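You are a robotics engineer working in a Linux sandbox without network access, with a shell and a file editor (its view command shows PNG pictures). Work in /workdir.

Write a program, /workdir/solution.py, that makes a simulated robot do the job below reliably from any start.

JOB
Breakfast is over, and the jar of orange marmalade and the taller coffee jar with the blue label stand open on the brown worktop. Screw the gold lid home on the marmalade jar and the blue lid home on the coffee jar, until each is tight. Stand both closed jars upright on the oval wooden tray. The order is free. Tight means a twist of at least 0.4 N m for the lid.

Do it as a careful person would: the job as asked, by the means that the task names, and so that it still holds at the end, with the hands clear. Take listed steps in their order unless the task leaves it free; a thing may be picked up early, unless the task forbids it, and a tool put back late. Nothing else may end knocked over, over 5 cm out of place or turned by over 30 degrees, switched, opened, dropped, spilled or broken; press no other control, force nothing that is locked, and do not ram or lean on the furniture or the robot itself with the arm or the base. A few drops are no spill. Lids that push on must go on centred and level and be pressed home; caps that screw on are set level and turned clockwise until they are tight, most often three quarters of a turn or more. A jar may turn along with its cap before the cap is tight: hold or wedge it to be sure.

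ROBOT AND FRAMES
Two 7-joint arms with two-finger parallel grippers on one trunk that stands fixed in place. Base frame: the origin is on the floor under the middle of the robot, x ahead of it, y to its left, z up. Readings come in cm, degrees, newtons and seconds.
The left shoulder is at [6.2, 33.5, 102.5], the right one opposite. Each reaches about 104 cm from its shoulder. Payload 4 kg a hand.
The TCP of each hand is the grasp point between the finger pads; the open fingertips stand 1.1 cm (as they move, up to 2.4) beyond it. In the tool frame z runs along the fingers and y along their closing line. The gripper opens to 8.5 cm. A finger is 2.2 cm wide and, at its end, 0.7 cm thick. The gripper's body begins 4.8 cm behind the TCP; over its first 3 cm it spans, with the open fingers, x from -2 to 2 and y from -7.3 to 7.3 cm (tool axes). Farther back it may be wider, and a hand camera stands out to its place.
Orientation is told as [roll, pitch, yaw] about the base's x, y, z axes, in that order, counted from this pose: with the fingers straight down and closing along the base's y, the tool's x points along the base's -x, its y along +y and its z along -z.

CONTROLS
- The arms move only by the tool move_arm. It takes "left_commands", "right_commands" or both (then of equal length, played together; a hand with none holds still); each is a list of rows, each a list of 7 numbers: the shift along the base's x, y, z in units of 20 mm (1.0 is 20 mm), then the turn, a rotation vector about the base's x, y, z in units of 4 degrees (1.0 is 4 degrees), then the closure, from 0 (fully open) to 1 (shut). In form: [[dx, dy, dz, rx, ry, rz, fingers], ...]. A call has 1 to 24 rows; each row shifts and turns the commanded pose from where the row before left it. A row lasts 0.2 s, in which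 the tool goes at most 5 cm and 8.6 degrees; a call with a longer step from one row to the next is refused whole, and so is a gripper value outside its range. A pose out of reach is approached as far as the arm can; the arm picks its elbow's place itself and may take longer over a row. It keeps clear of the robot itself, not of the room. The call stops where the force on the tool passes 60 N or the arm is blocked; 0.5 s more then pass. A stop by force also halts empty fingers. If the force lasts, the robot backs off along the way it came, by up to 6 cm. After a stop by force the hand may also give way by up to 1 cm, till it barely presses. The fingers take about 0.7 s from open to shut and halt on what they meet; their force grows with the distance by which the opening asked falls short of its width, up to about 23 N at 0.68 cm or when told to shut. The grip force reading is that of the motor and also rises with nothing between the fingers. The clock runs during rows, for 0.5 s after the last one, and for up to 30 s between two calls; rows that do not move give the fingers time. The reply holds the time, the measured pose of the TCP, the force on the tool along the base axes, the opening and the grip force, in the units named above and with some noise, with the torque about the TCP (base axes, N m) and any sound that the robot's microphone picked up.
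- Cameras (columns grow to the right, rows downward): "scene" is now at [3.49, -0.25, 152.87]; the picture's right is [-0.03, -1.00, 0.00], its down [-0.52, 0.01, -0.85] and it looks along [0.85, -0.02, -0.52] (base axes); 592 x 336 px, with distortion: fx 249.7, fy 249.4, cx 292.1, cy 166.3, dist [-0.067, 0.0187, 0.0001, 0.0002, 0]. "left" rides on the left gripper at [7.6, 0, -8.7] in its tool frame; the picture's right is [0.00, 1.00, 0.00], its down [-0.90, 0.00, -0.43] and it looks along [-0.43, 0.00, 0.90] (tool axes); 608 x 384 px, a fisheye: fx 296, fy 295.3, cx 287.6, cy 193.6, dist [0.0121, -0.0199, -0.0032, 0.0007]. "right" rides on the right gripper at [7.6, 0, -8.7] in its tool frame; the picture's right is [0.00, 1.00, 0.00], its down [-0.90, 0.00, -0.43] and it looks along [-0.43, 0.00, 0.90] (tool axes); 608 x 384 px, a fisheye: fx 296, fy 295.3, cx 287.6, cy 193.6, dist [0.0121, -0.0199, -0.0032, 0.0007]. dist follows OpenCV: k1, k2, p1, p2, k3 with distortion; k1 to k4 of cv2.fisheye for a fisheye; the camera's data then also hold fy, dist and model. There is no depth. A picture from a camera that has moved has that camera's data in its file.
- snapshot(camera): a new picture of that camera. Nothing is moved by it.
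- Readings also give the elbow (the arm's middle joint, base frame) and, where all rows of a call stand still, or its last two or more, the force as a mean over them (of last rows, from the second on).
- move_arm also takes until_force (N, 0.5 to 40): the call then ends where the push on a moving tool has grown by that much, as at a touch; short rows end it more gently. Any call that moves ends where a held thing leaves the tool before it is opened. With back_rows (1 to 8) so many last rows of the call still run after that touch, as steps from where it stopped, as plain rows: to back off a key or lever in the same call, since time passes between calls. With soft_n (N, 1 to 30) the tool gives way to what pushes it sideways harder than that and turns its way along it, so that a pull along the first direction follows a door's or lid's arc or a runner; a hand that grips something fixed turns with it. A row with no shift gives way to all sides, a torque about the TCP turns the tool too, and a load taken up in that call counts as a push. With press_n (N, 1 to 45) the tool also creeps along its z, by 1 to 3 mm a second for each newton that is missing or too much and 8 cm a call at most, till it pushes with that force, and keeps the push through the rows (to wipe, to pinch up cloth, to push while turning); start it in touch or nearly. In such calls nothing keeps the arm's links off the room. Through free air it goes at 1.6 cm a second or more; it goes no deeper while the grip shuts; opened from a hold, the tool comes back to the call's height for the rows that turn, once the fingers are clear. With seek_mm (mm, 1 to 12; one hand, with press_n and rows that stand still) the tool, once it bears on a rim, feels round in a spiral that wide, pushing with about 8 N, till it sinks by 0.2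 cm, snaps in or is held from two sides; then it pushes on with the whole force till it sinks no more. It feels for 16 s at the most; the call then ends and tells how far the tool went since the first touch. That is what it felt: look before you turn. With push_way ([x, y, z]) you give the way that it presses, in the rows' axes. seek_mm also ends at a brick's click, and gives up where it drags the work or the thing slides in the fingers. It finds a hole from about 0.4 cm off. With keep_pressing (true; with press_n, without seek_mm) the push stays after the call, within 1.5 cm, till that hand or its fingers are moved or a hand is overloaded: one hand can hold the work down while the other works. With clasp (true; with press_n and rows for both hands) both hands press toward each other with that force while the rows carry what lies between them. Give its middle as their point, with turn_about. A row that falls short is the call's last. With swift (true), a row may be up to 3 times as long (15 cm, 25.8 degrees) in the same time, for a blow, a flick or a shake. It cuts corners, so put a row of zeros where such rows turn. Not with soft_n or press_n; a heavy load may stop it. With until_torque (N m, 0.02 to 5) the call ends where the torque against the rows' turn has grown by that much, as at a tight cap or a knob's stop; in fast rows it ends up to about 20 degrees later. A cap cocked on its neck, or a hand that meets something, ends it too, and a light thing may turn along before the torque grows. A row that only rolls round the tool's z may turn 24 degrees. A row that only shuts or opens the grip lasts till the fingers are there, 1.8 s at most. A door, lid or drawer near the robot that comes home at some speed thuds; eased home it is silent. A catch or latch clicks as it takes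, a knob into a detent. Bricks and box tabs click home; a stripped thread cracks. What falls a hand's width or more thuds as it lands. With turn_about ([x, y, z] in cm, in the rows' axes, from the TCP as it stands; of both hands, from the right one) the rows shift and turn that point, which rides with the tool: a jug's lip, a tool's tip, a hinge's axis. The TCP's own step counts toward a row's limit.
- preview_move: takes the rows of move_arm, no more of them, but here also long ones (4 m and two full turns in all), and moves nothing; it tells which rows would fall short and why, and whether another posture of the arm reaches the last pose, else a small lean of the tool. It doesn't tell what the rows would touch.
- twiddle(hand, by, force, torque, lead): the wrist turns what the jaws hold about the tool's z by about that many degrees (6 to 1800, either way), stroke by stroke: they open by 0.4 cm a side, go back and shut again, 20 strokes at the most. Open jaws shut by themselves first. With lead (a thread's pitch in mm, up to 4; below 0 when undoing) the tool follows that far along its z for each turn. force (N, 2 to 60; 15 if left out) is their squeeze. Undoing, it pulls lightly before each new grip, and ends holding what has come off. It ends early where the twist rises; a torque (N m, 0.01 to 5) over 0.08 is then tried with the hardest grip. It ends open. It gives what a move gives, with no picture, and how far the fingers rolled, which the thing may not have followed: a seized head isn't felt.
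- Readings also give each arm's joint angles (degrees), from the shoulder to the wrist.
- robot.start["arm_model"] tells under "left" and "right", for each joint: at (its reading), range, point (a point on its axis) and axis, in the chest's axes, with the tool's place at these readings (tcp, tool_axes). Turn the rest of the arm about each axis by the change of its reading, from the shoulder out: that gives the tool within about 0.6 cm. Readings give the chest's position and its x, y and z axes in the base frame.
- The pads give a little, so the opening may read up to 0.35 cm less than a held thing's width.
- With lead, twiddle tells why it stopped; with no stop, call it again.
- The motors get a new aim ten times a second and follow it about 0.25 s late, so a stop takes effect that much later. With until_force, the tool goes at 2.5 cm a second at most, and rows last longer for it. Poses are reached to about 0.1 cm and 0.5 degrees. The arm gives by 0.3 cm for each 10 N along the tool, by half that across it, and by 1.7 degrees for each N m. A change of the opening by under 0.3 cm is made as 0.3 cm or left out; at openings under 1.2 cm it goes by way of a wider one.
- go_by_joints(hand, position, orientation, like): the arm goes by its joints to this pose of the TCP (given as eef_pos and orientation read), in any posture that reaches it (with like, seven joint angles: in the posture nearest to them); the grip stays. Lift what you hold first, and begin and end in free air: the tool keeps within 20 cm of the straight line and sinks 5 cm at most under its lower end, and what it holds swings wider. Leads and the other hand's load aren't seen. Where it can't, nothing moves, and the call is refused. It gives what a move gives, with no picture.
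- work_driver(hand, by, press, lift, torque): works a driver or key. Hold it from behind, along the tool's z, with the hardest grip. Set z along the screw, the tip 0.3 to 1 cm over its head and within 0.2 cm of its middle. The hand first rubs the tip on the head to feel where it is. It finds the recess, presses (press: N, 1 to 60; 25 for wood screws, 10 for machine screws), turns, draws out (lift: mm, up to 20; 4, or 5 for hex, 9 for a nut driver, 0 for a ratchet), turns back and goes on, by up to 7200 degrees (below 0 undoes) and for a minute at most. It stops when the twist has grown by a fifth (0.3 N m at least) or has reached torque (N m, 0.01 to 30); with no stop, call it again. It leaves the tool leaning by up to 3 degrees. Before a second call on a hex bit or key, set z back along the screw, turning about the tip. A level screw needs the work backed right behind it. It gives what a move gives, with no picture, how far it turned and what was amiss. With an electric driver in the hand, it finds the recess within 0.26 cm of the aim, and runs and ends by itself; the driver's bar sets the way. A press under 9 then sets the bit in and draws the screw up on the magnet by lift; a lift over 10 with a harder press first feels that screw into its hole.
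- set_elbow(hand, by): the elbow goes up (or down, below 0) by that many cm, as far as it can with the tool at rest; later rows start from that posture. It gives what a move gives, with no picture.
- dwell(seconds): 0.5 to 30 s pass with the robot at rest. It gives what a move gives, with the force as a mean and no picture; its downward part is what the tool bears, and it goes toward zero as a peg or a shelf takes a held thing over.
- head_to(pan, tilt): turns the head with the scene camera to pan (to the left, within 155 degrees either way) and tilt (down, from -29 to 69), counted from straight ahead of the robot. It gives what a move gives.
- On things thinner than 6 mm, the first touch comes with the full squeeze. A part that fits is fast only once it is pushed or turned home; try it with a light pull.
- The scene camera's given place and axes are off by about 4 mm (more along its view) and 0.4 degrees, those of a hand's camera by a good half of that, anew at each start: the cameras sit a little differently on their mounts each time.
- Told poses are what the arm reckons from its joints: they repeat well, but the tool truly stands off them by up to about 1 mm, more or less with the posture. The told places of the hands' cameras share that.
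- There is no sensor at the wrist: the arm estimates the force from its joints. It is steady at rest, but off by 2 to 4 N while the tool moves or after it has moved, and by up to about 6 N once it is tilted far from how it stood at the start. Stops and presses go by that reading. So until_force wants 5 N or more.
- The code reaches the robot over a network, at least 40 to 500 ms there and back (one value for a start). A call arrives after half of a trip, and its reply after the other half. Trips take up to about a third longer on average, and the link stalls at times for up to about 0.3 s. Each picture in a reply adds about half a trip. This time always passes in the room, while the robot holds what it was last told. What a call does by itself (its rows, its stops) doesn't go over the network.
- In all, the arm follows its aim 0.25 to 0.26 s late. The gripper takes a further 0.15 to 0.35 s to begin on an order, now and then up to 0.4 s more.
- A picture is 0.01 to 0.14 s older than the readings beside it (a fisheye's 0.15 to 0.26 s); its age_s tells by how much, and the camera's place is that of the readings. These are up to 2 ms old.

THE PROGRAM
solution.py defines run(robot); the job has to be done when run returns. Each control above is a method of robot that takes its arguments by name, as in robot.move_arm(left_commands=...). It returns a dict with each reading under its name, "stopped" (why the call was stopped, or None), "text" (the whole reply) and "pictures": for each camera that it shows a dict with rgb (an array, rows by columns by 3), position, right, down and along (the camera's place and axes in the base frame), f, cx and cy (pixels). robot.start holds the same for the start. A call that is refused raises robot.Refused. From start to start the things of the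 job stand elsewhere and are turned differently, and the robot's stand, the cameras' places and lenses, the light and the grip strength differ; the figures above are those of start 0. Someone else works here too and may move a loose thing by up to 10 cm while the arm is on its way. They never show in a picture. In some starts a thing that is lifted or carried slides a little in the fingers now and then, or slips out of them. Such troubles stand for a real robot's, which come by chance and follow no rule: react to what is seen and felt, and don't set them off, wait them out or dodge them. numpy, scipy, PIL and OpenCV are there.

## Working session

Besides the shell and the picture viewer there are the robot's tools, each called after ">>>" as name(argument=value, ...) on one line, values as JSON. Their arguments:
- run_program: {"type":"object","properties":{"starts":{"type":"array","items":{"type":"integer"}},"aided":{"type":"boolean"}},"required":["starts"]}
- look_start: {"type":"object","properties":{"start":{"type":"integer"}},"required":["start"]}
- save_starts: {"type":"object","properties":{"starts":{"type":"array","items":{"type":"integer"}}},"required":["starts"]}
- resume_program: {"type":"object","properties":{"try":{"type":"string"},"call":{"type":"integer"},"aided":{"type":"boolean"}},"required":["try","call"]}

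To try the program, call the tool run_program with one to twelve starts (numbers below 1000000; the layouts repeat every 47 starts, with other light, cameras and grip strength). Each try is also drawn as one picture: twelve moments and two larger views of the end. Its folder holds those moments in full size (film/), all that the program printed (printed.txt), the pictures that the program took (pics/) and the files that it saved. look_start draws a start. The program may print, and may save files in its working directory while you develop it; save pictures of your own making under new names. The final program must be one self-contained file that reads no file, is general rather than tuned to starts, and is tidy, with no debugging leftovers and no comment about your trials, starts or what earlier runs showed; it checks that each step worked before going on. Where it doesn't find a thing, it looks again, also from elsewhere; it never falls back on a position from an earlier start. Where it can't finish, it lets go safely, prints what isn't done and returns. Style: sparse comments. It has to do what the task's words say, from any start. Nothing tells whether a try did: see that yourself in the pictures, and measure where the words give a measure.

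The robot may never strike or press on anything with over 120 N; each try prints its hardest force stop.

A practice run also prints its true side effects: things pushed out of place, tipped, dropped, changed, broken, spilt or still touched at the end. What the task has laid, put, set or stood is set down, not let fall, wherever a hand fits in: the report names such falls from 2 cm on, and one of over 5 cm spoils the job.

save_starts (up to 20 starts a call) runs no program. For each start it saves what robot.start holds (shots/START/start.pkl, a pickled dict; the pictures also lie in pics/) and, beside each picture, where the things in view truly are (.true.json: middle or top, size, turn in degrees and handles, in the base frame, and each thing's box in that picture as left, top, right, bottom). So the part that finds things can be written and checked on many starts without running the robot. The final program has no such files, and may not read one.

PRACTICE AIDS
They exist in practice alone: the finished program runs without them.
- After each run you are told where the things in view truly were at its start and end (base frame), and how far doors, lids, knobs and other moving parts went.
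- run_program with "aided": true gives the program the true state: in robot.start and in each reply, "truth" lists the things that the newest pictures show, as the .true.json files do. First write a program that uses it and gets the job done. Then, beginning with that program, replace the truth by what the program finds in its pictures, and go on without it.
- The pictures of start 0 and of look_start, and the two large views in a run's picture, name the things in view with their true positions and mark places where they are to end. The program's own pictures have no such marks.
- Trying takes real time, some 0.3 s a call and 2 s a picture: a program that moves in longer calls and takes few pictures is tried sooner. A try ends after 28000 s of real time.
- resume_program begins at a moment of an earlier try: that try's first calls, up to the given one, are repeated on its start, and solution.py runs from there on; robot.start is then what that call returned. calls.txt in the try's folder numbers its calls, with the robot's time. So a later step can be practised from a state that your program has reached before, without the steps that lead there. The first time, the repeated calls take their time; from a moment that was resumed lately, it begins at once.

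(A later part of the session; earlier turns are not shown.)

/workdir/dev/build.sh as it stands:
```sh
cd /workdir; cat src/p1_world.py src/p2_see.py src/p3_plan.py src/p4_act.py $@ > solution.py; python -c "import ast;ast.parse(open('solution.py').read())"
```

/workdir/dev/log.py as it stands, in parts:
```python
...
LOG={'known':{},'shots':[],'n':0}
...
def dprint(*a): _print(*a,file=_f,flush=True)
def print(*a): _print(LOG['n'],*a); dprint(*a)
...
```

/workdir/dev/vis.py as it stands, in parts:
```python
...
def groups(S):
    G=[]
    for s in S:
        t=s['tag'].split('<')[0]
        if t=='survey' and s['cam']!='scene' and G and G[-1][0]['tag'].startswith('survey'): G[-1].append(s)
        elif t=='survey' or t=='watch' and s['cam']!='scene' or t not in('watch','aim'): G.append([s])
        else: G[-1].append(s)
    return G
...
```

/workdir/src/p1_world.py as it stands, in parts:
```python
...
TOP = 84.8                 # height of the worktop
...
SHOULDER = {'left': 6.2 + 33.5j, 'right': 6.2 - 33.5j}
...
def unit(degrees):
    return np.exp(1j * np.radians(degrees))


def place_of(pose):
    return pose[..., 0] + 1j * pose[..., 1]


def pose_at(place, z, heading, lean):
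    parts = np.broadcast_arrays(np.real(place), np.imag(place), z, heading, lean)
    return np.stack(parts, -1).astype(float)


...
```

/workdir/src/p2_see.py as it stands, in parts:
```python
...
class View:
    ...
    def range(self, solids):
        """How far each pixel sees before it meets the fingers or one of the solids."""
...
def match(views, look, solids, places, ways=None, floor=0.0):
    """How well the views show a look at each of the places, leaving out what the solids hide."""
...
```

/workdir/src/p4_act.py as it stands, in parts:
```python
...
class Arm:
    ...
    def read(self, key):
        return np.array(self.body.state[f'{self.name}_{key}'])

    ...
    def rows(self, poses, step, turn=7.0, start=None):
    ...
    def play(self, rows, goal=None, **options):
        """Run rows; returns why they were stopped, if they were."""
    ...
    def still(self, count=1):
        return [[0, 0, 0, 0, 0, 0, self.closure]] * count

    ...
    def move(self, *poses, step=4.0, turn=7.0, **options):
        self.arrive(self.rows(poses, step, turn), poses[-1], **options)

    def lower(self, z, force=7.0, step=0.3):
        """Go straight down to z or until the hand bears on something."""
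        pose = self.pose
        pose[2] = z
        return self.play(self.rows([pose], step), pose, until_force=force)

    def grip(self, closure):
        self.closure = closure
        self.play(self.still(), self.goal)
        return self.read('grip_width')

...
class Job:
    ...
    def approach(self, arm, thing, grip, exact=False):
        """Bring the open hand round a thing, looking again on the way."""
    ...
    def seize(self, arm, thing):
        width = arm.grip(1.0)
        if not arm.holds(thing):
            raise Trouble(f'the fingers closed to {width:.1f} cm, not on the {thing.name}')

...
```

>>> run_program(starts=[48,2,24,25,27,64,65,66], aided=true)

```text
start 48: the program ran to its end; ended at 487 s after 264 calls; force stops 0; side effects: coffee jar tipped; picture: runs/030_start48/film.png
truly, at the start (base frame, cm): orange marmalade jar middle [91.9, -9.0, 89.9], turned -147.0 degrees; oval wooden tray middle [79.0, 13.0, 85.6], turned -90.0 degrees; coffee jar middle [85.6, -26.1, 92.9], turned 21.0 degrees; lid middle [68.0, -6.0, 85.5], turned -90.0 degrees
truly, at the end (base frame, cm): orange marmalade jar middle [85.5, 13.0, 90.5], turned -149.0 degrees; oval wooden tray middle [79.0, 13.0, 85.6], turned -90.0 degrees; coffee jar middle [60.0, -4.4, 88.7], turned 57.0 degrees; lid middle [85.5, 13.0, 95.3], turned 135.0 degrees; salt shaker middle [79.0, 32.6, 89.2], turned -90.0 degrees; sliding worktop middle [79.7, -1.1, 83.7], slid to 0.04 (shut 0.0, open 30.5); lid middle [67.0, -19.0, 86.1], turned -90.0 degrees
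truly, parts that move: sliding worktop slides from 0 (shut) to 305 (open) mm: 0 at the start, 0 to 0.4 on the way, 0.4 at the end; passenger headrest slides from 0 (shut) to 60 (open) mm: -0 at the start, -0 to -0 on the way, -0 at the end; narrow seat headrest slides from 0 (shut) to 60 (open) mm: -0 at the start, -0 to -0 on the way, -0 at the end; plate drawer slides from 0 (shut) to 300 (open) mm: 0 at the start, 0 to 0 on the way, 0 at the end
124 Setback: the coffee jar is not to be seen from above.
144 Setback: not everything was found.
159 Setback: not everything was found.
174 Setback: not everything was found.
189 Setback: not everything was found.
204 Setback: not everything was found.
219 Setback: not everything was found.
234 Setback: not everything was found.
249 Setback: not everything was found.
264 Setback: not everything was found.
264 The gold lid is tight; the marmalade jar stands on the tray.
264 The blue lid is NOT on; the coffee jar is NOT on the tray.

start 2: the program ran to its end; ended at 511 s after 331 calls; force stops 0; side effects: none; picture: runs/030_start2/film.png
truly, at the start (base frame, cm): orange marmalade jar middle [85.6, -9.8, 89.9], turned 1.0 degrees; oval wooden tray middle [77.7, 15.4, 85.6], turned 109.0 degrees; coffee jar middle [90.6, -27.8, 92.9], turned -57.0 degrees
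truly, at the end (base frame, cm): orange marmalade jar middle [83.8, 20.5, 90.5], turned 29.0 degrees; oval wooden tray middle [77.7, 15.4, 85.6], turned 109.0 degrees; coffee jar middle [71.8, 14.4, 93.5], turned 1.0 degrees; lid middle [71.8, 14.4, 100.7], turned -176.0 degrees; lid middle [83.8, 20.5, 95.3], turned 155.0 degrees; salt shaker middle [68.2, 46.0, 89.2], turned -90.0 degrees; sliding worktop middle [84.7, -1.1, 83.7], slid to 0.0 (shut 0.0, open 30.5)
truly, parts that move: sliding worktop slides from 0 (shut) to 305 (open) mm: 0 at the start, 0 to 0 on the way, 0 at the end; passenger headrest slides from 0 (shut) to 60 (open) mm: -0 at the start, -0 to -0 on the way, -0 at the end; plate drawer slides from 0 (shut) to 300 (open) mm: 0 at the start, 0 to 0 on the way, 0 at the end; narrow seat headrest slides from 0 (shut) to 60 (open) mm: -0 at the start, -0 to -0 on the way, -0 at the end; cutlery drawer slides from 0 (shut) to 300 (open) mm: 0 at the start, 0 to 0 on the way, 0 at the end
331 The gold lid is tight; the marmalade jar stands on the tray.
331 The blue lid is tight; the coffee jar stands on the tray.

start 24: the program ran to its end; ended at 400 s after 243 calls; force stops 0; side effects: none; picture: runs/030_start24/film.png
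truly, at the start (base frame, cm): orange marmalade jar middle [84.7, -27.3, 89.9], turned 99.0 degrees; oval wooden tray middle [70.5, 10.0, 85.6], turned -77.0 degrees; coffee jar middle [71.2, -21.9, 92.9], turned -89.0 degrees; lid middle [62.0, -24.0, 86.1], turned -90.0 degrees; lid middle [63.0, -11.0, 85.5], turned -90.0 degrees
truly, at the end (base frame, cm): orange marmalade jar middle [76.7, 11.2, 90.5], turned 120.0 degrees; oval wooden tray middle [70.5, 10.0, 85.6], turned -77.0 degrees; coffee jar middle [64.5, 8.3, 93.5], turned -30.0 degrees; lid middle [64.5, 8.3, 100.7], turned -106.0 degrees; lid middle [76.7, 11.2, 95.3], turned 100.0 degrees; salt shaker middle [74.0, 52.0, 89.2], turned -90.0 degrees; narrow seat headrest middle [104.8, 23.3, 109.1], slid to -0.0 (shut 0.0, open 6.0); sliding worktop middle [74.7, -6.0, 83.7], slid to 0.0 (shut 0.0, open 30.5); rosette sticker middle [98.9, -14.4, 112.0], turned -90.0 degrees
truly, parts that move: narrow seat headrest slides from 0 (shut) to 60 (open) mm: -0 at the start, -0 to -0 on the way, -0 at the end; sliding worktop slides from 0 (shut) to 305 (open) mm: 0 at the start, 0 to 0 on the way, 0 at the end; passenger headrest slides from 0 (shut) to 60 (open) mm: -0 at the start, -0 to -0 on the way, -0 at the end; plate drawer slides from 0 (shut) to 300 (open) mm: 0 at the start, 0 to 0 on the way, 0 at the end
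243 The gold lid is tight; the marmalade jar stands on the tray.
243 The blue lid is tight; the coffee jar stands on the tray.

start 25: the program ran to its end; ended at 400 s after 240 calls; force stops 0; side effects: none; picture: runs/030_start25/film.png
truly, at the start (base frame, cm): orange marmalade jar middle [89.1, -10.7, 89.9], turned -86.0 degrees; oval wooden tray middle [88.7, 13.4, 85.6], turned -91.0 degrees; coffee jar middle [88.6, -22.2, 92.9], turned -162.0 degrees; salt shaker middle [65.7, 41.0, 89.2], turned -90.0 degrees; lid middle [72.0, -24.0, 86.1], turned -90.0 degrees
truly, at the end (base frame, cm): orange marmalade jar middle [93.0, 13.5, 90.5], turned -20.0 degrees; oval wooden tray middle [88.7, 13.4, 85.6], turned -91.0 degrees; coffee jar middle [82.4, 10.5, 93.5], turned -151.0 degrees; lid middle [82.4, 10.5, 100.7], turned 121.0 degrees; salt shaker middle [65.7, 41.0, 89.2], turned -90.0 degrees; lid middle [93.0, 13.5, 95.3], turned 98.0 degrees; sliding worktop middle [84.7, -6.1, 83.7], slid to 0.0 (shut 0.0, open 30.5)
truly, parts that move: sliding worktop slides from 0 (shut) to 305 (open) mm: 0.1 at the start, 0 to 0.1 on the way, 0 at the end; passenger headrest slides from 0 (shut) to 60 (open) mm: -0 at the start, -0 to -0 on the way, -0 at the end; narrow seat headrest slides from 0 (shut) to 60 (open) mm: -0 at the start, -0 to -0 on the way, -0 at the end; plate drawer slides from 0 (shut) to 300 (open) mm: 0 at the start, 0 to 0 on the way, 0 at the end
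240 The gold lid is tight; the marmalade jar stands on the tray.
240 The blue lid is tight; the coffee jar stands on the tray.

start 27: the program ran to its end; ended at 491 s after 234 calls; force stops 0; side effects: none; picture: runs/030_start27/film.png
truly, at the start (base frame, cm): orange marmalade jar middle [93.2, -9.1, 89.9], turned 96.0 degrees; oval wooden tray middle [79.0, 13.0, 85.6], turned -90.0 degrees; coffee jar middle [91.7, -21.6, 92.9], turned -175.0 degrees
truly, at the end (base frame, cm): orange marmalade jar middle [85.3, 12.9, 90.5], turned 119.0 degrees; oval wooden tray middle [79.0, 13.0, 85.6], turned -90.0 degrees; coffee jar middle [73.2, 12.9, 93.5], turned -152.0 degrees; lid middle [73.2, 12.9, 100.7], turned -104.0 degrees; lid middle [85.3, 12.9, 95.3], turned 158.0 degrees; sliding worktop middle [79.7, -1.1, 83.7], slid to 0.01 (shut 0.0, open 30.5); salt shaker middle [94.7, 46.0, 89.2], turned -90.0 degrees
truly, parts that move: sliding worktop slides from 0 (shut) to 305 (open) mm: 0 at the start, 0 to 0.1 on the way, 0.1 at the end; passenger headrest slides from 0 (shut) to 60 (open) mm: -0 at the start, -0 to -0 on the way, -0 at the end; narrow seat headrest slides from 0 (shut) to 60 (open) mm: -0 at the start, -0 to -0 on the way, -0 at the end; plate drawer slides from 0 (shut) to 300 (open) mm: 0 at the start, 0 to 0 on the way, 0 at the end
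234 The gold lid is tight; the marmalade jar stands on the tray.
234 The blue lid is tight; the coffee jar stands on the tray.

start 64: the program ran to its end; ended at 452 s after 241 calls; force stops 0; side effects: none; picture: runs/030_start64/film.png
truly, at the start (base frame, cm): orange marmalade jar middle [80.8, -15.6, 89.9], turned -60.0 degrees; oval wooden tray middle [79.0, 8.0, 85.6], turned -90.0 degrees; coffee jar middle [95.6, -18.3, 92.9], turned -47.0 degrees
truly, at the end (base frame, cm): orange marmalade jar middle [84.5, 8.0, 90.5], turned -40.0 degrees; oval wooden tray middle [79.0, 8.0, 85.6], turned -90.0 degrees; coffee jar middle [73.3, 7.8, 93.5], turned -36.0 degrees; lid middle [73.3, 7.8, 100.7], turned -142.0 degrees; lid middle [84.5, 8.0, 95.3], turned 156.0 degrees; salt shaker middle [79.0, 35.8, 89.2], turned -90.0 degrees; sliding worktop middle [79.7, -6.1, 83.7], slid to 0.0 (shut 0.0, open 30.5); narrow seat headrest middle [109.8, 23.3, 109.1], slid to -0.0 (shut 0.0, open 6.0)
truly, parts that move: sliding worktop slides from 0 (shut) to 305 (open) mm: 0 at the start, 0 to 0 on the way, 0 at the end; narrow seat headrest slides from 0 (shut) to 60 (open) mm: -0 at the start, -0 to -0 on the way, -0 at the end; passenger headrest slides from 0 (shut) to 60 (open) mm: -0 at the start, -0 to -0 on the way, -0 at the end; plate drawer slides from 0 (shut) to 300 (open) mm: 0 at the start, 0 to 0 on the way, 0 at the end
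241 The gold lid is tight; the marmalade jar stands on the tray.
241 The blue lid is tight; the coffee jar stands on the tray.

start 65: the program ran to its end; ended at 472 s after 255 calls; force stops 0; side effects: none; picture: runs/030_start65/film.png
truly, at the start (base frame, cm): orange marmalade jar middle [90.0, -18.6, 89.9], turned -36.0 degrees; oval wooden tray middle [79.0, 13.0, 85.6], turned -90.0 degrees; coffee jar middle [76.3, -20.8, 92.9], turned 96.0 degrees; lid middle [67.0, -19.0, 86.1], turned -90.0 degrees; lid middle [68.0, -6.0, 85.5], turned -90.0 degrees
truly, at the end (base frame, cm): orange marmalade jar middle [85.2, 13.2, 90.5], turned -22.0 degrees; oval wooden tray middle [79.0, 13.0, 85.6], turned -90.0 degrees; coffee jar middle [73.3, 13.3, 93.5], turned 81.0 degrees; lid middle [73.3, 13.3, 100.7], turned -132.0 degrees; lid middle [85.2, 13.2, 95.3], turned 106.0 degrees; sliding worktop middle [79.7, -1.1, 83.7], slid to 0.0 (shut 0.0, open 30.5); salt shaker middle [94.7, 46.0, 89.2], turned -90.0 degrees
truly, parts that move: sliding worktop slides from 0 (shut) to 305 (open) mm: 0 at the start, 0 to 0 on the way, 0 at the end; passenger headrest slides from 0 (shut) to 60 (open) mm: -0 at the start, -0 to -0 on the way, -0 at the end; plate drawer slides from 0 (shut) to 300 (open) mm: 0 at the start, 0 to 0 on the way, 0 at the end; narrow seat headrest slides from 0 (shut) to 60 (open) mm: -0 at the start, -0 to -0 on the way, -0 at the end
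255 The gold lid is tight; the marmalade jar stands on the tray.
255 The blue lid is tight; the coffee jar stands on the tray.

start 66: the program ran to its end; ended at 429 s after 227 calls; force stops 0; side effects: none; picture: runs/030_start66/film.png
truly, at the start (base frame, cm): orange marmalade jar middle [86.9, -7.3, 89.9], turned 123.0 degrees; oval wooden tray middle [76.7, 16.6, 85.6], turned 101.0 degrees; coffee jar middle [78.9, -23.1, 92.9], turned 101.0 degrees; lid middle [67.0, -19.0, 86.1], turned -90.0 degrees; lid middle [68.0, -6.0, 85.5], turned -90.0 degrees
truly, at the end (base frame, cm): orange marmalade jar middle [82.9, 18.2, 90.5], turned 140.0 degrees; oval wooden tray middle [76.7, 16.6, 85.6], turned 101.0 degrees; coffee jar middle [70.9, 15.1, 93.5], turned 148.0 degrees; lid middle [70.9, 15.1, 100.7], turned -126.0 degrees; lid middle [82.9, 18.2, 95.3], turned -119.0 degrees; sliding worktop middle [79.7, -1.1, 83.7], slid to 0.01 (shut 0.0, open 30.5)
truly, parts that move: sliding worktop slides from 0 (shut) to 305 (open) mm: 0 at the start, 0 to 0.1 on the way, 0.1 at the end; passenger headrest slides from 0 (shut) to 60 (open) mm: -0 at the start, -0 to -0 on the way, -0 at the end; narrow seat headrest slides from 0 (shut) to 60 (open) mm: -0 at the start, -0 to -0 on the way, -0 at the end; plate drawer slides from 0 (shut) to 300 (open) mm: 0 at the start, 0 to 0 on the way, 0 at the end
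227 The gold lid is tight; the marmalade jar stands on the tray.
227 The blue lid is tight; the coffee jar stands on the tray.
```

```bash
cd /workdir; grep -n "" runs/030_start48/log.txt | sed -n '/^[0-9]*:10[3-9] /,/^[0-9]*:126 /p' | cut -c1-260 | head -50; grep -h DEPTH runs/030_*/log.txt | paste - - | awk '{print $2,"seen",$10-$4,"true",$12-$6}' | tr '\n' ';'; cd dev; python data.py 030_start48 3 0.7 111 112 113 117 118 119 124
```

```text
156:103  214.9 snap scene watch<approach<carry
157:104  214.9 snap left watch<approach<carry
158:105  214.9 snap right watch<approach<carry
159:106  218.7 L move_ar arrive<move<approach | 76.65 -19.26 93.62 -37.1 77.0 F -0.6 -1.5 -1.8 Tz -0.14 0.42 w 8.53 0.0 q 40 60 8 78 4 -34 -10 E 34 10 124
160:107  218.7 snap scene watch<approach<carry
161:108  218.7 snap left watch<approach<carry
162:109  218.7 snap right watch<approach<carry
163:    AIMEV coffee jar 0.15 0.04
164:    AIM coffee jar 85.13-25.62j err -0.47+0.48j shift 0.15
165:110  222.2 L move_ar arrive<move<approach | 80.55 -22.14 92.65 -37.1 77.0 F -1.8 -2.5 -2.0 Tz -0.11 0.59 w 8.53 0.1 q 40 66 8 64 5 -27 -11 E 36 9 120
166:111  225.6 L move_ar arrive<move<approach | 85.03 -25.59 91.18 -36.6 77.1 F -0.2 -3.0 -3.1 Tz -0.11 0.45 w 8.53 0.1 q 39 75 7 44 5 -16 -11 E 38 8 113
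167:112  227.7 L move_ar grip<seize<carry | 85.01 -25.61 91.19 -36.6 77.1 F 0.7 -3.0 -3.3 Tz -0.11 0.41 w 7.56 20.5 q 39 75 7 44 5 -16 -11 E 38 8 113
168:        * coffee jar [85.6, -26.1, 93.0] -> [73.0, -9.9, 93.1] tilt 4 yaw 25.0
169:113  233.3 L move_ar arrive<carry<hold | 72.47 -9.52 92.51 -32.7 77.3 F 2.0 -1.8 -1.6 Tz -0.15 0.38 w 7.81 20.3 q 38 54 9 98 2 -50 -9 E 33 12 127
170:        * coffee jar [73.0, -9.9, 93.1] -> [66.1, -7.7, 93.3] tilt 38 yaw 27.0
171:114  235.7 L move_ar arrive<carry<hold | 65.33 -7.25 92.33 -34.2 76.8 F -0.6 -2.9 -3.8 Tz -0.14 0.36 w 7.6 17.0 q 40 50 8 113 2 -60 -7 E 31 13 129
172:115  235.7 snap scene watch<carry<hold
173:116  235.7 snap left watch<carry<hold
174:117  235.7 snap right watch<carry<hold
175:118  239.2 L move_ar lower<set_down<carry | 65.43 -7.25 92.34 -34.2 77.5 F -0.2 -3.7 -3.1 Tz -0.12 0.62 w 7.6 16.7 q 40 51 8 113 1 -61 -7 E 31 13 129 stopped in row 4 (left hand): the force on the tool changed by as much as was asked; the c
176:119  240.6 L move_ar grip<set_down<carry | 65.35 -7.12 92.35 -34.2 77.1 F -0.6 -2.8 -2.3 Tz -0.11 0.59 w 8.53 0.0 q 39 50 8 113 2 -60 -7 E 31 13 129
177:120  242.5 L move_ar set_down<carry<hold | 65.34 -7.12 92.35 -34.2 77.1 F -0.8 -2.7 -2.2 Tz -0.12 0.61 w 8.53 0.1 q 39 50 8 113 2 -60 -7 E 31 13 129
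178:        * coffee jar [65.9, -7.8, 93.3] -> [65.0, -7.2, 93.0] tilt 46 yaw 29.0
179:121  244.3 L move_ar arrive<move<hold | 65.36 -7.12 90.78 -34.3 89.1 F -2.5 -2.1 -3.1 Tz -0.13 0.63 w 8.53 0.0 q 39 62 8 112 -1 -82 -6 E 35 10 122
180:122  246.2 L move_ar grip<seize<hold | 65.34 -7.20 90.78 -34.6 89.2 F -3.2 -4.1 -2.7 Tz -0.13 0.4 w 7.19 21.3 q 39 62 8 112 -1 -82 -7 E 35 10 122
181:123  249.3 R move_ar arrive<move<pinpoint | 59.36 -2.81 107.52 -36.2 0.0 F -0.3 -0.2 -0.3 Tz -0.05 0.4 w 8.53 0.0 q 38 48 33 30 -25 106 -57 E 31 -14 130
182:124  249.3 snap right centre<pinpoint<_pin2
183:Setback: the coffee jar is not to be seen from above.
184:125  253.2 R move_ar arrive<move<rest | 56.93 -22.01 124.02 16.1 36.0 F -0.4 -0.1 -0.6 Tz -0.17 0.42 w 8.53 0.1 q 42 4 35 78 -8 63 10 E 9 -31 144
185:126  254.7 L move_ar grip<rest | 65.37 -7.15 90.76 -34.5 89.3 F -1.6 -2.6 -3.6 Tz -0.18 0.41 w 8.49 0.0 q 39 62 8 112 -1 -83 -7 E 35 10 122
gold seen 0.08 true 0;blue seen -0.1 true -0.03;gold seen 0.21 true 0.22;blue seen -0.11 true 0.02;gold seen -0.1 true -0.01;blue seen -0.14 true 0.02;gold seen 0.62 true 0.71;blue seen 0.31 true 0.36;gold seen 0.43 true 0.52;gold seen -0.04 true -0.02;blue seen -0.08 true -0.04;gold seen 0.07 true 0.02;blue seen 0.18 true 0.09;gold seen -0.04 true 0.01;blue seen 0.02 true -0.01;
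```

```bash
cd /workdir; cat > dev/exp_slip.py <<'E'

# ---- dev experiment: carry a jar to and fro at 4 cm
_carry=Job.carry
class Done(Exception): pass
def _tr(s,arm,thing,tag):
    k=LOG['known'][thing.name]; p=arm.pose; o=(complex(*k['centre'][:2])-place_of(p))/unit(p[3])
    dz=k['centre'][2]-thing.height/2-(p[2]-thing.grip)
    dprint(f"EXP {thing.name[:4]} {tag} t {s.body.state['time']:.1f} z {p[2]-TOP-thing.grip:.1f} dz {dz:.2f} ahead {o.real:.2f} tilt {k['tilt']} w {arm.read('grip_width')} Fz {arm.read('contact_force')[2]}")
def _carry2(s,arm,thing,poses):
    if not isinstance(thing,Jar) or thing.closed: return _carry(s,arm,thing,poses)
    _carry(s,arm,thing,poses)
    way=[pose_at(place_of(p),TOP+thing.grip+4,*p[3:]) for p in poses[-10:-1]][::-1]
    for rep in range(5):
        k=LOG['known'][thing.name]; at=complex(*k['centre'][:2])
        if k['tilt']>20: raise Done
        arm.move(pose_at(at,TOP+thing.grip,*way[0][3:]),step=1.0); s.seize(arm,thing); _tr(s,arm,thing,'GRIP')
        try:
            arm.move(pose_at(at,*way[0][2:]),step=.6); _tr(s,arm,thing,'lift')
            for n in range(4):
                arm.move(*way,step=1.6,within=2); _tr(s,arm,thing,'to')
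                arm.move(*way[::-1],step=1.6,within=2); _tr(s,arm,thing,'fro')
            arm.lower(TOP+thing.grip-.5); _tr(s,arm,thing,'down')
        except Trouble as e: dprint('EXP',e); _tr(s,arm,thing,'lost')
        arm.grip(0.0); arm.play(arm.still(5)); _tr(s,arm,thing,'open')
    raise Done
Job.carry=_carry2
_run=run
def run(robot):
    try: _run(robot)
    except Done: pass
E
bash dev/build.sh dev/log.py dev/log2.py dev/exp_slip.py
```

```text
(no output)
```

>>> run_program(starts=[48,24,13,34], aided=true)

```text
start 48: the program ran to its end; ended at 246 s after 101 calls; force stops 0; side effects: none; picture: runs/031_start48/film.png
truly, at the start (base frame, cm): orange marmalade jar middle [91.9, -9.0, 89.9], turned -147.0 degrees; oval wooden tray middle [79.0, 13.0, 85.6], turned -90.0 degrees; coffee jar middle [85.6, -26.1, 92.9], turned 21.0 degrees; lid middle [68.0, -6.0, 85.5], turned -90.0 degrees
truly, at the end (base frame, cm): orange marmalade jar middle [63.8, -27.1, 89.9], turned 179.0 degrees; oval wooden tray middle [79.0, 13.0, 85.6], turned -90.0 degrees; coffee jar middle [85.6, -26.1, 92.9], turned 21.0 degrees; lid middle [67.0, -19.0, 86.1], turned -90.0 degrees; lid middle [68.0, -6.0, 85.5], turned -90.0 degrees; sliding worktop middle [79.7, -1.0, 83.7], slid to 0.0 (shut 0.0, open 30.5); breakfast board middle [76.0, -2.0, 57.1], turned -90.0 degrees; breakfast board middle [76.6, -0.8, 57.2], turned -90.0 degrees; plate middle [75.0, 2.1, 58.1], turned -90.0 degrees
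truly, parts that move: sliding worktop slides from 0 (shut) to 305 (open) mm: 0 at the start, 0 to 0 on the way, 0 at the end; narrow seat headrest slides from 0 (shut) to 60 (open) mm: -0 at the start, -0 to -0 on the way, -0 at the end; passenger headrest slides from 0 (shut) to 60 (open) mm: -0 at the start, -0 to -0 on the way, -0 at the end

start 24: the program ran to its end; ended at 221 s after 101 calls; force stops 0; side effects: coffee jar is still touched; picture: runs/031_start24/film.png
truly, at the start (base frame, cm): orange marmalade jar middle [84.7, -27.3, 89.9], turned 99.0 degrees; oval wooden tray middle [70.5, 10.0, 85.6], turned -77.0 degrees; coffee jar middle [71.2, -21.9, 92.9], turned -89.0 degrees; lid middle [62.0, -24.0, 86.1], turned -90.0 degrees; lid middle [63.0, -11.0, 85.5], turned -90.0 degrees
truly, at the end (base frame, cm): orange marmalade jar middle [84.7, -27.3, 89.9], turned 99.0 degrees; oval wooden tray middle [70.5, 10.0, 85.6], turned -77.0 degrees; coffee jar middle [78.8, -7.7, 93.1], turned -56.0 degrees; sliding worktop middle [74.7, -6.0, 83.7], slid to -0.0 (shut 0.0, open 30.5); lid middle [63.0, -11.0, 85.5], turned -90.0 degrees; lid middle [62.0, -24.0, 86.1], turned -90.0 degrees; rosette sticker middle [98.9, -14.4, 112.0], turned -90.0 degrees; passenger headrest middle [104.7, -15.3, 110.0], slid to -0.0 (shut 0.0, open 6.0); breakfast board middle [72.2, -4.5, 57.3], turned -90.0 degrees; breakfast board middle [71.6, -5.8, 57.2], turned -90.0 degrees; breakfast board middle [71.0, -7.0, 57.1], turned -90.0 degrees; plate middle [70.0, 0.0, 58.0], turned -90.0 degrees; bowl middle [66.8, 5.9, 60.3], turned -91.0 degrees; bowl middle [66.8, 7.5, 60.3], turned -90.0 degrees; salt shaker middle [74.0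, 52.0, 89.2], turned -90.0 degrees; bowl middle [66.8, 9.3, 60.7], turned -90.0 degrees
truly, parts that move: narrow seat headrest slides from 0 (shut) to 60 (open) mm: -0 at the start, -0 to -0 on the way, -0 at the end; sliding worktop slides from 0 (shut) to 305 (open) mm: 0 at the start, 0 to 0 on the way, -0 at the end; passenger headrest slides from 0 (shut) to 60 (open) mm: -0 at the start, -0 to -0 on the way, -0 at the end; plate drawer slides from 0 (shut) to 300 (open) mm: 0 at the start, 0 to 0 on the way, 0 at the end

start 13: the program ran to its end; ended at 227 s after 101 calls; force stops 0; side effects: none; picture: runs/031_start13/film.png
truly, at the start (base frame, cm): orange marmalade jar middle [77.6, -13.7, 89.9], turned 116.0 degrees; oval wooden tray middle [75.9, 15.8, 85.6], turned 1.0 degrees; coffee jar middle [78.7, -27.7, 92.9], turned 32.0 degrees; lid middle [62.0, -19.0, 86.1], turned -90.0 degrees; lid middle [63.0, -6.0, 85.5], turned -90.0 degrees
truly, at the end (base frame, cm): orange marmalade jar middle [59.3, -27.6, 89.9], turned 111.0 degrees; oval wooden tray middle [75.9, 15.8, 85.6], turned 1.0 degrees; coffee jar middle [78.7, -27.7, 92.9], turned 32.0 degrees; lid middle [62.0, -19.0, 86.1], turned -90.0 degrees; lid middle [63.0, -6.0, 85.5], turned -90.0 degrees; sliding worktop middle [74.7, -1.1, 83.7], slid to 0.0 (shut 0.0, open 30.5); breakfast board middle [71.0, -2.0, 57.1], turned -90.0 degrees; breakfast board middle [71.6, -0.8, 57.2], turned -90.0 degrees
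truly, parts that move: sliding worktop slides from 0 (shut) to 305 (open) mm: 0 at the start, 0 to 0 on the way, 0 at the end; narrow seat headrest slides from 0 (shut) to 60 (open) mm: -0 at the start, -0 to -0 on the way, -0 at the end; passenger headrest slides from 0 (shut) to 60 (open) mm: -0 at the start, -0 to -0 on the way, -0 at the end

start 34: the program ran to its end; ended at 268 s after 124 calls; force stops 0; side effects: none; picture: runs/031_start34/film.png
truly, at the start (base frame, cm): orange marmalade jar middle [99.0, -25.6, 89.9], turned -50.0 degrees; oval wooden tray middle [79.7, 15.9, 85.6], turned 3.0 degrees; coffee jar middle [78.0, -28.0, 92.9], turned 179.0 degrees; lid middle [73.0, -6.0, 85.5], turned -90.0 degrees; lid middle [72.0, -19.0, 86.1], turned -90.0 degrees
truly, at the end (base frame, cm): orange marmalade jar middle [99.0, -25.6, 89.9], turned -50.0 degrees; oval wooden tray middle [79.7, 15.9, 85.6], turned 3.0 degrees; coffee jar middle [69.9, -26.3, 92.9], turned -169.0 degrees; lid middle [71.1, -13.2, 86.1], turned -130.0 degrees; lid middle [73.0, -6.0, 85.5], turned -90.0 degrees; sliding worktop middle [84.7, -1.0, 83.7], slid to 0.0 (shut 0.0, open 30.5); breakfast board middle [81.0, -2.0, 57.1], turned -90.0 degrees; breakfast board middle [81.6, -0.8, 57.2], turned -90.0 degrees
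truly, parts that move: sliding worktop slides from 0 (shut) to 305 (open) mm: 0 at the start, 0 to 0 on the way, 0 at the end; passenger headrest slides from 0 (shut) to 60 (open) mm: -0 at the start, -0 to -0 on the way, -0 at the end
```

```bash
cd /workdir; cat > dev/exp_show.py <<'E'
import sys,glob,re
for d in sorted(glob.glob(f'/workdir/runs/{sys.argv[1]}_*')):
    print(d[-11:]); last=None
    for l in open(d+'/log.txt'):
        if l.startswith('EXP'):
            m=re.search(r'dz (\S+) ahead (\S+) tilt (\S+)',l)
            v=m and [float(x) for x in m.groups()]
            if not m or 'GRIP' in l or abs(v[0]-last[0])>.14 or abs(v[1]-last[1])>.2 or abs(v[2]-last[2])>1: print('  ',l.strip()[4:150])
            last=v or last
E
python dev/exp_show.py 031
```

```text
031_start13
   marm GRIP t 60.0 z -0.0 dz 0.06 ahead 0.03 tilt 0 w 7.12 Fz -1.0
   marm GRIP t 93.7 z -0.0 dz 0.06 ahead -0.06 tilt 0 w 7.16 Fz -0.6
   marm fro t 112.3 z 4.0 dz -0.39 ahead -0.03 tilt 1 w 7.12 Fz -4.9
   marm GRIP t 127.4 z -0.0 dz 0.06 ahead 0.05 tilt 0 w 7.05 Fz 0.0
   marm GRIP t 161.8 z -0.4 dz 0.42 ahead 0.04 tilt 0 w 7.05 Fz 0.8
   marm GRIP t 195.5 z -0.0 dz 0.08 ahead 0.11 tilt 0 w 7.05 Fz 0.9
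031_start24
   coff GRIP t 61.6 z 0.0 dz 0.05 ahead 0.07 tilt 0 w 7.32 Fz 3.1
   coff GRIP t 95.0 z -0.1 dz 0.11 ahead -0.02 tilt 0 w 7.32 Fz 1.8
   coff GRIP t 129.4 z -0.3 dz 0.22 ahead 0.01 tilt 0 w 7.37 Fz 3.4
   coff lift t 131.5 z 3.7 dz -1.13 ahead -0.22 tilt 5 w 7.63 Fz -4.2
   coff open t 157.5 z 1.4 dz -1.36 ahead -0.58 tilt 1 w 8.52 Fz 3.7
   coff GRIP t 160.3 z 0.0 dz 0.05 ahead -0.23 tilt 0 w 7.25 Fz 2.9
   coff lift t 162.5 z 3.9 dz -1.07 ahead -0.31 tilt 9 w 7.56 Fz -4.8
   coff to t 180.4 z 4.0 dz -0.66 ahead -0.12 tilt 9 w 7.39 Fz -2.8
   coff open t 189.0 z 1.1 dz -0.90 ahead -0.64 tilt 4 w 8.47 Fz 4.0
   coff GRIP t 191.8 z -0.0 dz 0.10 ahead -0.26 tilt 0 w 7.27 Fz 2.8
   coff lift t 193.9 z 4.0 dz -0.11 ahead -0.14 tilt 7 w 7.25 Fz -5.7
   coff to t 196.5 z 4.0 dz -0.05 ahead 0.20 tilt 9 w 7.2 Fz -4.5
   coff open t 220.8 z 0.5 dz -0.36 ahead -0.62 tilt 3 w 8.52 Fz 1.5
031_start34
   coff GRIP t 96.5 z 0.0 dz 0.05 ahead 0.11 tilt 0 w 7.43 Fz 0.1
   coff GRIP t 131.5 z 0.1 dz -0.02 ahead 0.05 tilt 0 w 7.36 Fz 1.8
   coff GRIP t 166.2 z 0.0 dz 0.02 ahead 0.00 tilt 0 w 7.27 Fz -0.1
   coff fro t 179.5 z 4.0 dz -0.17 ahead 0.02 tilt 5 w 7.24 Fz -5.1
   coff open t 197.7 z 0.4 dz -0.44 ahead -0.62 tilt 0 w 8.51 Fz -0.7
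   coff GRIP t 200.7 z 0.0 dz 0.02 ahead 0.06 tilt 0 w 7.27 Fz -1.2
   coff down t 229.2 z 0.3 dz -0.18 ahead 0.21 tilt 3 w 7.24 Fz -2.5
   coff open t 232.5 z 0.3 dz -0.28 ahead -0.20 tilt 0 w 8.51 Fz -1.4
   coff GRIP t 235.5 z 0.0 dz 0.04 ahead 0.02 tilt 0 w 7.33 Fz -0.8
   coff open t 267.7 z 0.3 dz -0.31 ahead -0.11 tilt 0 w 8.51 Fz -0.9
031_start48
   marm GRIP t 68.2 z 0.0 dz 0.03 ahead 0.04 tilt 0 w 7.01 Fz -2.7
   marm GRIP t 104.3 z 0.0 dz 0.01 ahead -0.05 tilt 0 w 6.91 Fz -0.2
   marm fro t 112.4 z 4.1 dz -0.46 ahead -0.01 tilt 4 w 6.91 Fz -6.3
   marm open t 136.7 z 0.6 dz -0.62 ahead 0.37 tilt 0 w 8.49 Fz -2.7
   marm GRIP t 139.8 z 0.1 dz -0.01 ahead 0.06 tilt 0 w 6.91 Fz -2.9
   marm GRIP t 177.2 z -0.0 dz 0.07 ahead 0.06 tilt 0 w 6.91 Fz -1.5
   marm to t 188.1 z 4.0 dz -0.32 ahead 0.07 tilt 2 w 6.91 Fz -6.7
   marm open t 210.0 z 0.4 dz -0.45 ahead 0.25 tilt 0 w 8.49 Fz -2.2
   marm GRIP t 213.3 z -0.0 dz 0.09 ahead -0.01 tilt 0 w 6.91 Fz -3.9
```

```bash
cd /workdir; python - <<'E'
import glob,re
n=0
for f in sorted(glob.glob('runs/02[79]_*/log.txt')+glob.glob('runs/030_*/log.txt')):
    L=[l for l in open(f)]
    for i,l in enumerate(L):
        m=re.match(r'\s*(\d+)\s+\S+ L move_ar grip<seize<carry\S* \| (\S+) (\S+)',l)
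        if m and abs(complex(float(m[2]),float(m[3]))-(6.2+33.5j))>99 and n<5:
            n+=1; print(f,abs(complex(float(m[2]),float(m[3]))-(6.2+33.5j)))
            for x in L[i-1:i+5]:
                if 'snap' not in x: print('   ',x[:175].rstrip())
E
grep -n "LIFT_REACH\|LOW_LIFT\|HIGH_LIFT" src/*.py
```

```text
runs/030_start24/log.txt 99.2529908869249
     72  112.3 L move_ar arrive<move<approach | 84.85 -26.96 90.45 -29.8 71.9 F -3.1 3.4 4.9 Tz 0.21 -0.12 w 8.52 0.1 q 48 78 29 37 -34 -2 4 E 34 3 111
     73  114.0 L move_ar grip<seize<carry | 84.89 -26.99 90.54 -30.0 71.9 F -3.5 2.2 4.0 Tz 0.2 -0.17 w 7.03 31.0 q 48 78 29 36 -34 -2 4 E 34 3 111
            * marmalade jar [84.8, -27.2, 90.0] -> [66.0, -32.3, 91.0] tilt 0 yaw 114.0
     74  119.3 L move_ar arrive<carry<hold | 66.01 -32.12 91.60 -15.4 71.9 F -0.9 3.2 0.1 Tz 0.28 -0.15 w 7.03 30.7 q 86 90 90 57 -54 23 -38 E 10 -9 102
     75  120.1 L move_ar arrive<carry<hold | 66.03 -32.11 91.65 -15.5 71.9 F -0.9 3.4 0.0 Tz 0.28 -0.16 w 7.03 30.3 q 86 90 90 57 -54 23 -38 E 10 -9 102
runs/030_start25/log.txt 99.32543128524537
    159  255.7 L move_ar arrive<move<approach | 88.65 -21.84 90.61 -33.9 76.3 F 0.2 -3.8 0.9 Tz -0.11 0.25 w 8.53 0.0 q 38 77 16 40 15 -14 -30 E 39 8 112
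    160  257.6 L move_ar grip<seize<carry | 88.62 -21.93 90.64 -34.0 76.3 F 0.9 -3.5 0.6 Tz -0.09 0.05 w 7.6 34.5 q 38 77 16 40 15 -14 -30 E 39 8 112
            * coffee jar [88.7, -22.1, 93.0] -> [71.9, -29.0, 94.1] tilt 1 yaw -171.0
    161  263.0 L move_ar arrive<carry<hold | 71.83 -28.87 91.80 -43.5 76.2 F 0.6 -2.8 -4.5 Tz -0.09 0.14 w 7.6 34.7 q 53 65 20 71 8 -31 -24 E 30 3 120
            * coffee jar [71.9, -29.0, 94.1] -> [70.1, -29.8, 94.1] tilt 0 yaw -172.0
    162  264.3 L move_ar arrive<carry<hold | 70.12 -29.62 91.84 -44.4 76.1 F 0.2 -3.8 -3.4 Tz -0.1 0.42 w 7.6 35.0 q 54 64 20 73 7 -32 -24 E 29 3 121
src/p1_world.py:23:LIFT_REACH = 90.0          # farther out an arm can only slide a jar
src/p1_world.py:27:LOW_LIFT, HIGH_LIFT = 1.2, 2.0   # carrying height over the worktop, and over what is crossed
src/p3_plan.py:136:    lift = np.full(places.shape, LOW_LIFT)
src/p3_plan.py:141:            lift = np.maximum(lift, other.top + HIGH_LIFT - 0.8 * np.maximum(beside - 1, 0))
src/p3_plan.py:148:    fits &= reachable(hand, poses).all(1) & ((reach < LIFT_REACH + 1) | (lift == LOW_LIFT)).all(1)
src/p3_plan.py:149:    fits &= reach.max(1) < max(reach[0, 0], LIFT_REACH) + 0.1
src/p3_plan.py:177:    free = (gap > 0.8) & (abs(places - SHOULDER[hand]) < LIFT_REACH)
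```

```bash
cd /workdir; cat > dev/exp_far.py <<'E'

# ---- dev experiment: lifting far out
_carry=Job.carry
class Done(Exception): pass
def _tr(s,arm,thing,tag):
    k=LOG['known'][thing.name]; p=arm.pose
    dprint(f"EXP {thing.name[:4]} {arm.name} {tag} reach {abs(place_of(p)-SHOULDER[arm.name]):.1f} z {p[2]-TOP-thing.grip:.2f} lean {p[4]:.1f} jar z {k['centre'][2]-thing.height/2-TOP:.2f} tilt {k['tilt']} Fz {arm.read('contact_force')[2]} q {arm.read('joint angles')}")
def _carry2(s,arm,thing,poses):
    if not isinstance(thing,Jar) or abs(thing.at-SHOULDER[arm.name])<96: return _carry(s,arm,thing,poses)
    s.approach(arm,thing,poses[0]); s.seize(arm,thing); _tr(s,arm,thing,'grip')
    way=[pose_at(thing.at,TOP+thing.grip+2.8,*poses[1][3:])]+[pose_at(place_of(p),TOP+thing.grip+2.8,*p[3:]) for p in poses[2:-1]]
    for i,p in enumerate(way[:16:2]):
        r=arm.play(arm.rows([p],.6 if not i else 1.6)+arm.still(),p); _tr(s,arm,thing,str(r))
    arm.lower(TOP+thing.grip-.5); arm.grip(0.)
    raise Done
Job.carry=_carry2
_run=run
def run(robot):
    try: _run(robot)
    except Done: pass
E
bash dev/build.sh dev/log.py dev/log2.py dev/exp_far.py; for f in runs/028_*/log.txt; do grep -H "PLAN left" $f | python -c "
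import sys,re
for l in sys.stdin:
    m=re.search(r'start(\d+).*left (\w+) jar \[ *(\S+) +(\S+)',l); r=abs(complex(float(m[3]),float(m[4]))-(6.2+33.5j))
    if r>96: print(m[1],m[2],round(r,1),end='; ')
"; done
```

```text
52 marmalade 99.0; 52 coffee 99.7; 57 marmalade 96.4; 57 coffee 99.1; 58 coffee 99.8; 59 coffee 97.0; 79 marmalade 96.3; 82 coffee 97.3; 83 coffee 97.5; 
```

>>> run_program(starts=[52,58], aided=true)

```text
start 52: the program ran to its end; ended at 127 s after 82 calls; force stops 0; side effects: none; picture: runs/032_start52/film.png
truly, at the start (base frame, cm): orange marmalade jar middle [95.0, -9.7, 89.9], turned -145.0 degrees; oval wooden tray middle [80.3, 16.5, 85.6], turned 74.0 degrees; coffee jar middle [85.9, -26.5, 92.9], turned 70.0 degrees; lid middle [73.0, -6.0, 85.5], turned -90.0 degrees; lid middle [72.0, -19.0, 86.1], turned -90.0 degrees
truly, at the end (base frame, cm): orange marmalade jar middle [82.8, -16.1, 89.9], turned -141.0 degrees; oval wooden tray middle [80.3, 16.5, 85.6], turned 74.0 degrees; coffee jar middle [85.9, -26.5, 92.9], turned 70.0 degrees; lid middle [71.2, -14.7, 86.1], turned -42.0 degrees; sliding worktop middle [84.7, -1.1, 83.7], slid to 0.0 (shut 0.0, open 30.5); rosette sticker middle [108.9, -9.4, 112.0], turned -90.0 degrees; breakfast board middle [81.0, -2.0, 57.1], turned -90.0 degrees; breakfast board middle [81.6, -0.8, 57.2], turned -90.0 degrees; breakfast board middle [82.2, 0.5, 57.3], turned -90.0 degrees; plate middle [80.0, 2.1, 58.1], turned -90.0 degrees; plate middle [80.0, 3.1, 58.0], turned -90.0 degrees; passenger headrest middle [114.7, -10.3, 110.0], slid to -0.0 (shut 0.0, open 6.0); plate middle [80.0, 4.0, 58.0], turned -90.0 degrees; plate middle [80.0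, 5.0, 58.0], turned -90.0 degrees; bowl middle [76.8, 14.3, 60.7], turned -90.0 degrees; plate drawer middle [84.4, 7.5, 53.5], slid to 0.0 (shut 0.0, open 30.0)
truly, parts that move: sliding worktop slides from 0 (shut) to 305 (open) mm: 0 at the start, 0 to 0 on the way, 0 at the end; passenger headrest slides from 0 (shut) to 60 (open) mm: -0 at the start, -0 to -0 on the way, -0 at the end; narrow seat headrest slides from 0 (shut) to 60 (open) mm: -0 at the start, -0 to -0 on the way, -0 at the end; plate drawer slides from 0 (shut) to 300 (open) mm: 0 at the start, 0 to 0 on the way, 0 at the end

start 58: the program ran to its end; ended at 223 s after 125 calls; force stops 0; side effects: none; picture: runs/032_start58/film.png
truly, at the start (base frame, cm): orange marmalade jar middle [84.6, -0.8, 89.9], turned 85.0 degrees; oval wooden tray middle [82.2, 16.9, 85.6], turned -89.0 degrees; coffee jar middle [94.0, -14.5, 92.9], turned 95.0 degrees; lid middle [68.0, -6.0, 85.5], turned -90.0 degrees; lid middle [67.0, -19.0, 86.1], turned -90.0 degrees
truly, at the end (base frame, cm): orange marmalade jar middle [88.6, 17.2, 90.5], turned 96.0 degrees; oval wooden tray middle [82.2, 16.9, 85.6], turned -89.0 degrees; coffee jar middle [80.1, -10.1, 92.9], turned 93.0 degrees; sliding worktop middle [79.7, -1.1, 83.7], slid to 0.0 (shut 0.0, open 30.5); lid middle [67.0, -19.0, 86.1], turned -90.0 degrees; lid middle [88.6, 17.2, 95.3], turned 133.0 degrees; rosette sticker middle [103.9, -9.4, 112.0], turned -90.0 degrees; breakfast board middle [76.0, -2.0, 57.1], turned -90.0 degrees; breakfast board middle [76.6, -0.8, 57.2], turned -90.0 degrees; breakfast board middle [77.2, 0.5, 57.3], turned -90.0 degrees; plate middle [75.0, 2.1, 58.1],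 turned -90.0 degrees; passenger headrest middle [109.7, -10.3, 110.0], slid to -0.0 (shut 0.0, open 6.0); plate middle [75.0, 3.1, 58.0], turned -90.0 degrees; plate middle [75.0, 4.0, 58.0], turned -90.0 degrees; plate middle [75.0, 5.0, 58.0], turned -90.0 degrees; bowl middle [71.8, 10.8, 60.3], turned -91.0 degrees
truly, parts that move: sliding worktop slides from 0 (shut) to 305 (open) mm: 0 at the start, 0 to 0 on the way, 0 at the end; passenger headrest slides from 0 (shut) to 60 (open) mm: -0 at the start, -0 to -0 on the way, -0 at the end; narrow seat headrest slides from 0 (shut) to 60 (open) mm: -0 at the start, -0 to -0 on the way, -0 at the end
```

```bash
cd /workdir; grep -h EXP runs/032_*/log.txt | cut -c1-200
```

```text
EXP marm left grip reach 98.9 z 0.13 lean 71.9 jar z 0.05 tilt 0 Fz 5.1 q [ 25.9  75.4   2.4  38.6   9.3  -6.  -11.3]
EXP marm left None reach 98.6 z 0.17 lean 71.0 jar z 0.05 tilt 1 Fz 1.1 q [ 25.5  74.8   1.4  39.2  10.   -5.  -11. ]
EXP marm left stopped in row 3 (left hand): the arm was blocked; the commanded pose is now the measured one reach 96.6 z 0.12 lean 70.9 jar z 0.05 tilt 0 Fz 3.6 q [ 28.5  71.1   6.9  48.3   5.4 -10.2 
EXP marm left stopped in row 4 (left hand): the arm was blocked; the commanded pose is now the measured one reach 94.6 z 0.30 lean 70.4 jar z 0.25 tilt 0 Fz 3.0 q [ 31.4  68.   10.4  55.3   1.8 -13.1 
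EXP marm left None reach 92.8 z 3.05 lean 72.0 jar z 2.95 tilt 1 Fz -1.6 q [ 34.7  63.8  13.8  61.9  -2.  -16.4 -11.3]
EXP marm left None reach 92.1 z 2.77 lean 72.0 jar z 2.65 tilt 1 Fz -0.1 q [ 37.6  63.4  16.1  64.1  -5.  -17.6 -10.9]
EXP marm left None reach 91.7 z 2.80 lean 71.9 jar z 2.65 tilt 1 Fz -1.5 q [ 41.1  63.3  18.9  64.9  -8.7 -17.4 -10.4]
EXP marm left None reach 91.5 z 2.78 lean 72.3 jar z 2.65 tilt 2 Fz -1.0 q [ 44.1  63.5  21.3  65.7 -11.7 -17.9  -9.9]
EXP marm left None reach 91.2 z 2.77 lean 71.7 jar z 2.65 tilt 1 Fz 0.2 q [ 46.4  63.3  22.6  66.1 -13.6 -16.9  -9.6]
EXP coff left grip reach 99.3 z -0.01 lean 77.4 jar z 0.05 tilt 0 Fz -1.2 q [ 29.1  76.6   3.4  40.3   4.5 -14.3  -7.5]
EXP coff left stopped in row 6 (left hand): the arm was blocked; the commanded pose is now the measured one reach 99.1 z 0.09 lean 75.8 jar z 0.05 tilt 1 Fz -4.2 q [ 28.8  75.8   2.3  40.4   5.5 -12.1
EXP coff left stopped in row 4 (left hand): the arm was blocked; the commanded pose is now the measured one reach 96.9 z 0.07 lean 75.6 jar z 0.05 tilt 1 Fz -3.8 q [ 29.2  72.1   2.6  49.4   4.9 -17.1
EXP coff left stopped in row 4 (left hand): the arm was blocked; the commanded pose is now the measured one reach 94.8 z 0.09 lean 75.0 jar z 0.05 tilt 1 Fz -5.7 q [ 29.9  68.9   3.3  56.7   3.8 -20.7
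EXP coff left None reach 92.8 z 0.76 lean 75.7 jar z 0.75 tilt 0 Fz -5.4 q [ 30.7  66.    4.   63.4   2.5 -25.2  -5.8]
EXP coff left None reach 90.9 z 2.74 lean 77.0 jar z 2.75 tilt 1 Fz -4.6 q [ 30.9  62.4   3.8  69.6   2.8 -29.   -5.4]
EXP coff left None reach 88.9 z 2.82 lean 77.0 jar z 2.75 tilt 1 Fz -6.0 q [ 31.6  60.2   4.1  75.1   1.8 -32.3  -4.8]
EXP coff left None reach 86.9 z 2.76 lean 77.1 jar z 2.75 tilt 1 Fz -5.2 q [ 31.4  58.4   3.5  80.3   2.3 -35.8  -4.9]
EXP coff left None reach 84.7 z 2.85 lean 76.9 jar z 2.85 tilt 1 Fz -4.9 q [ 31.6  56.4   3.2  85.4   2.5 -38.8  -4.6]
```

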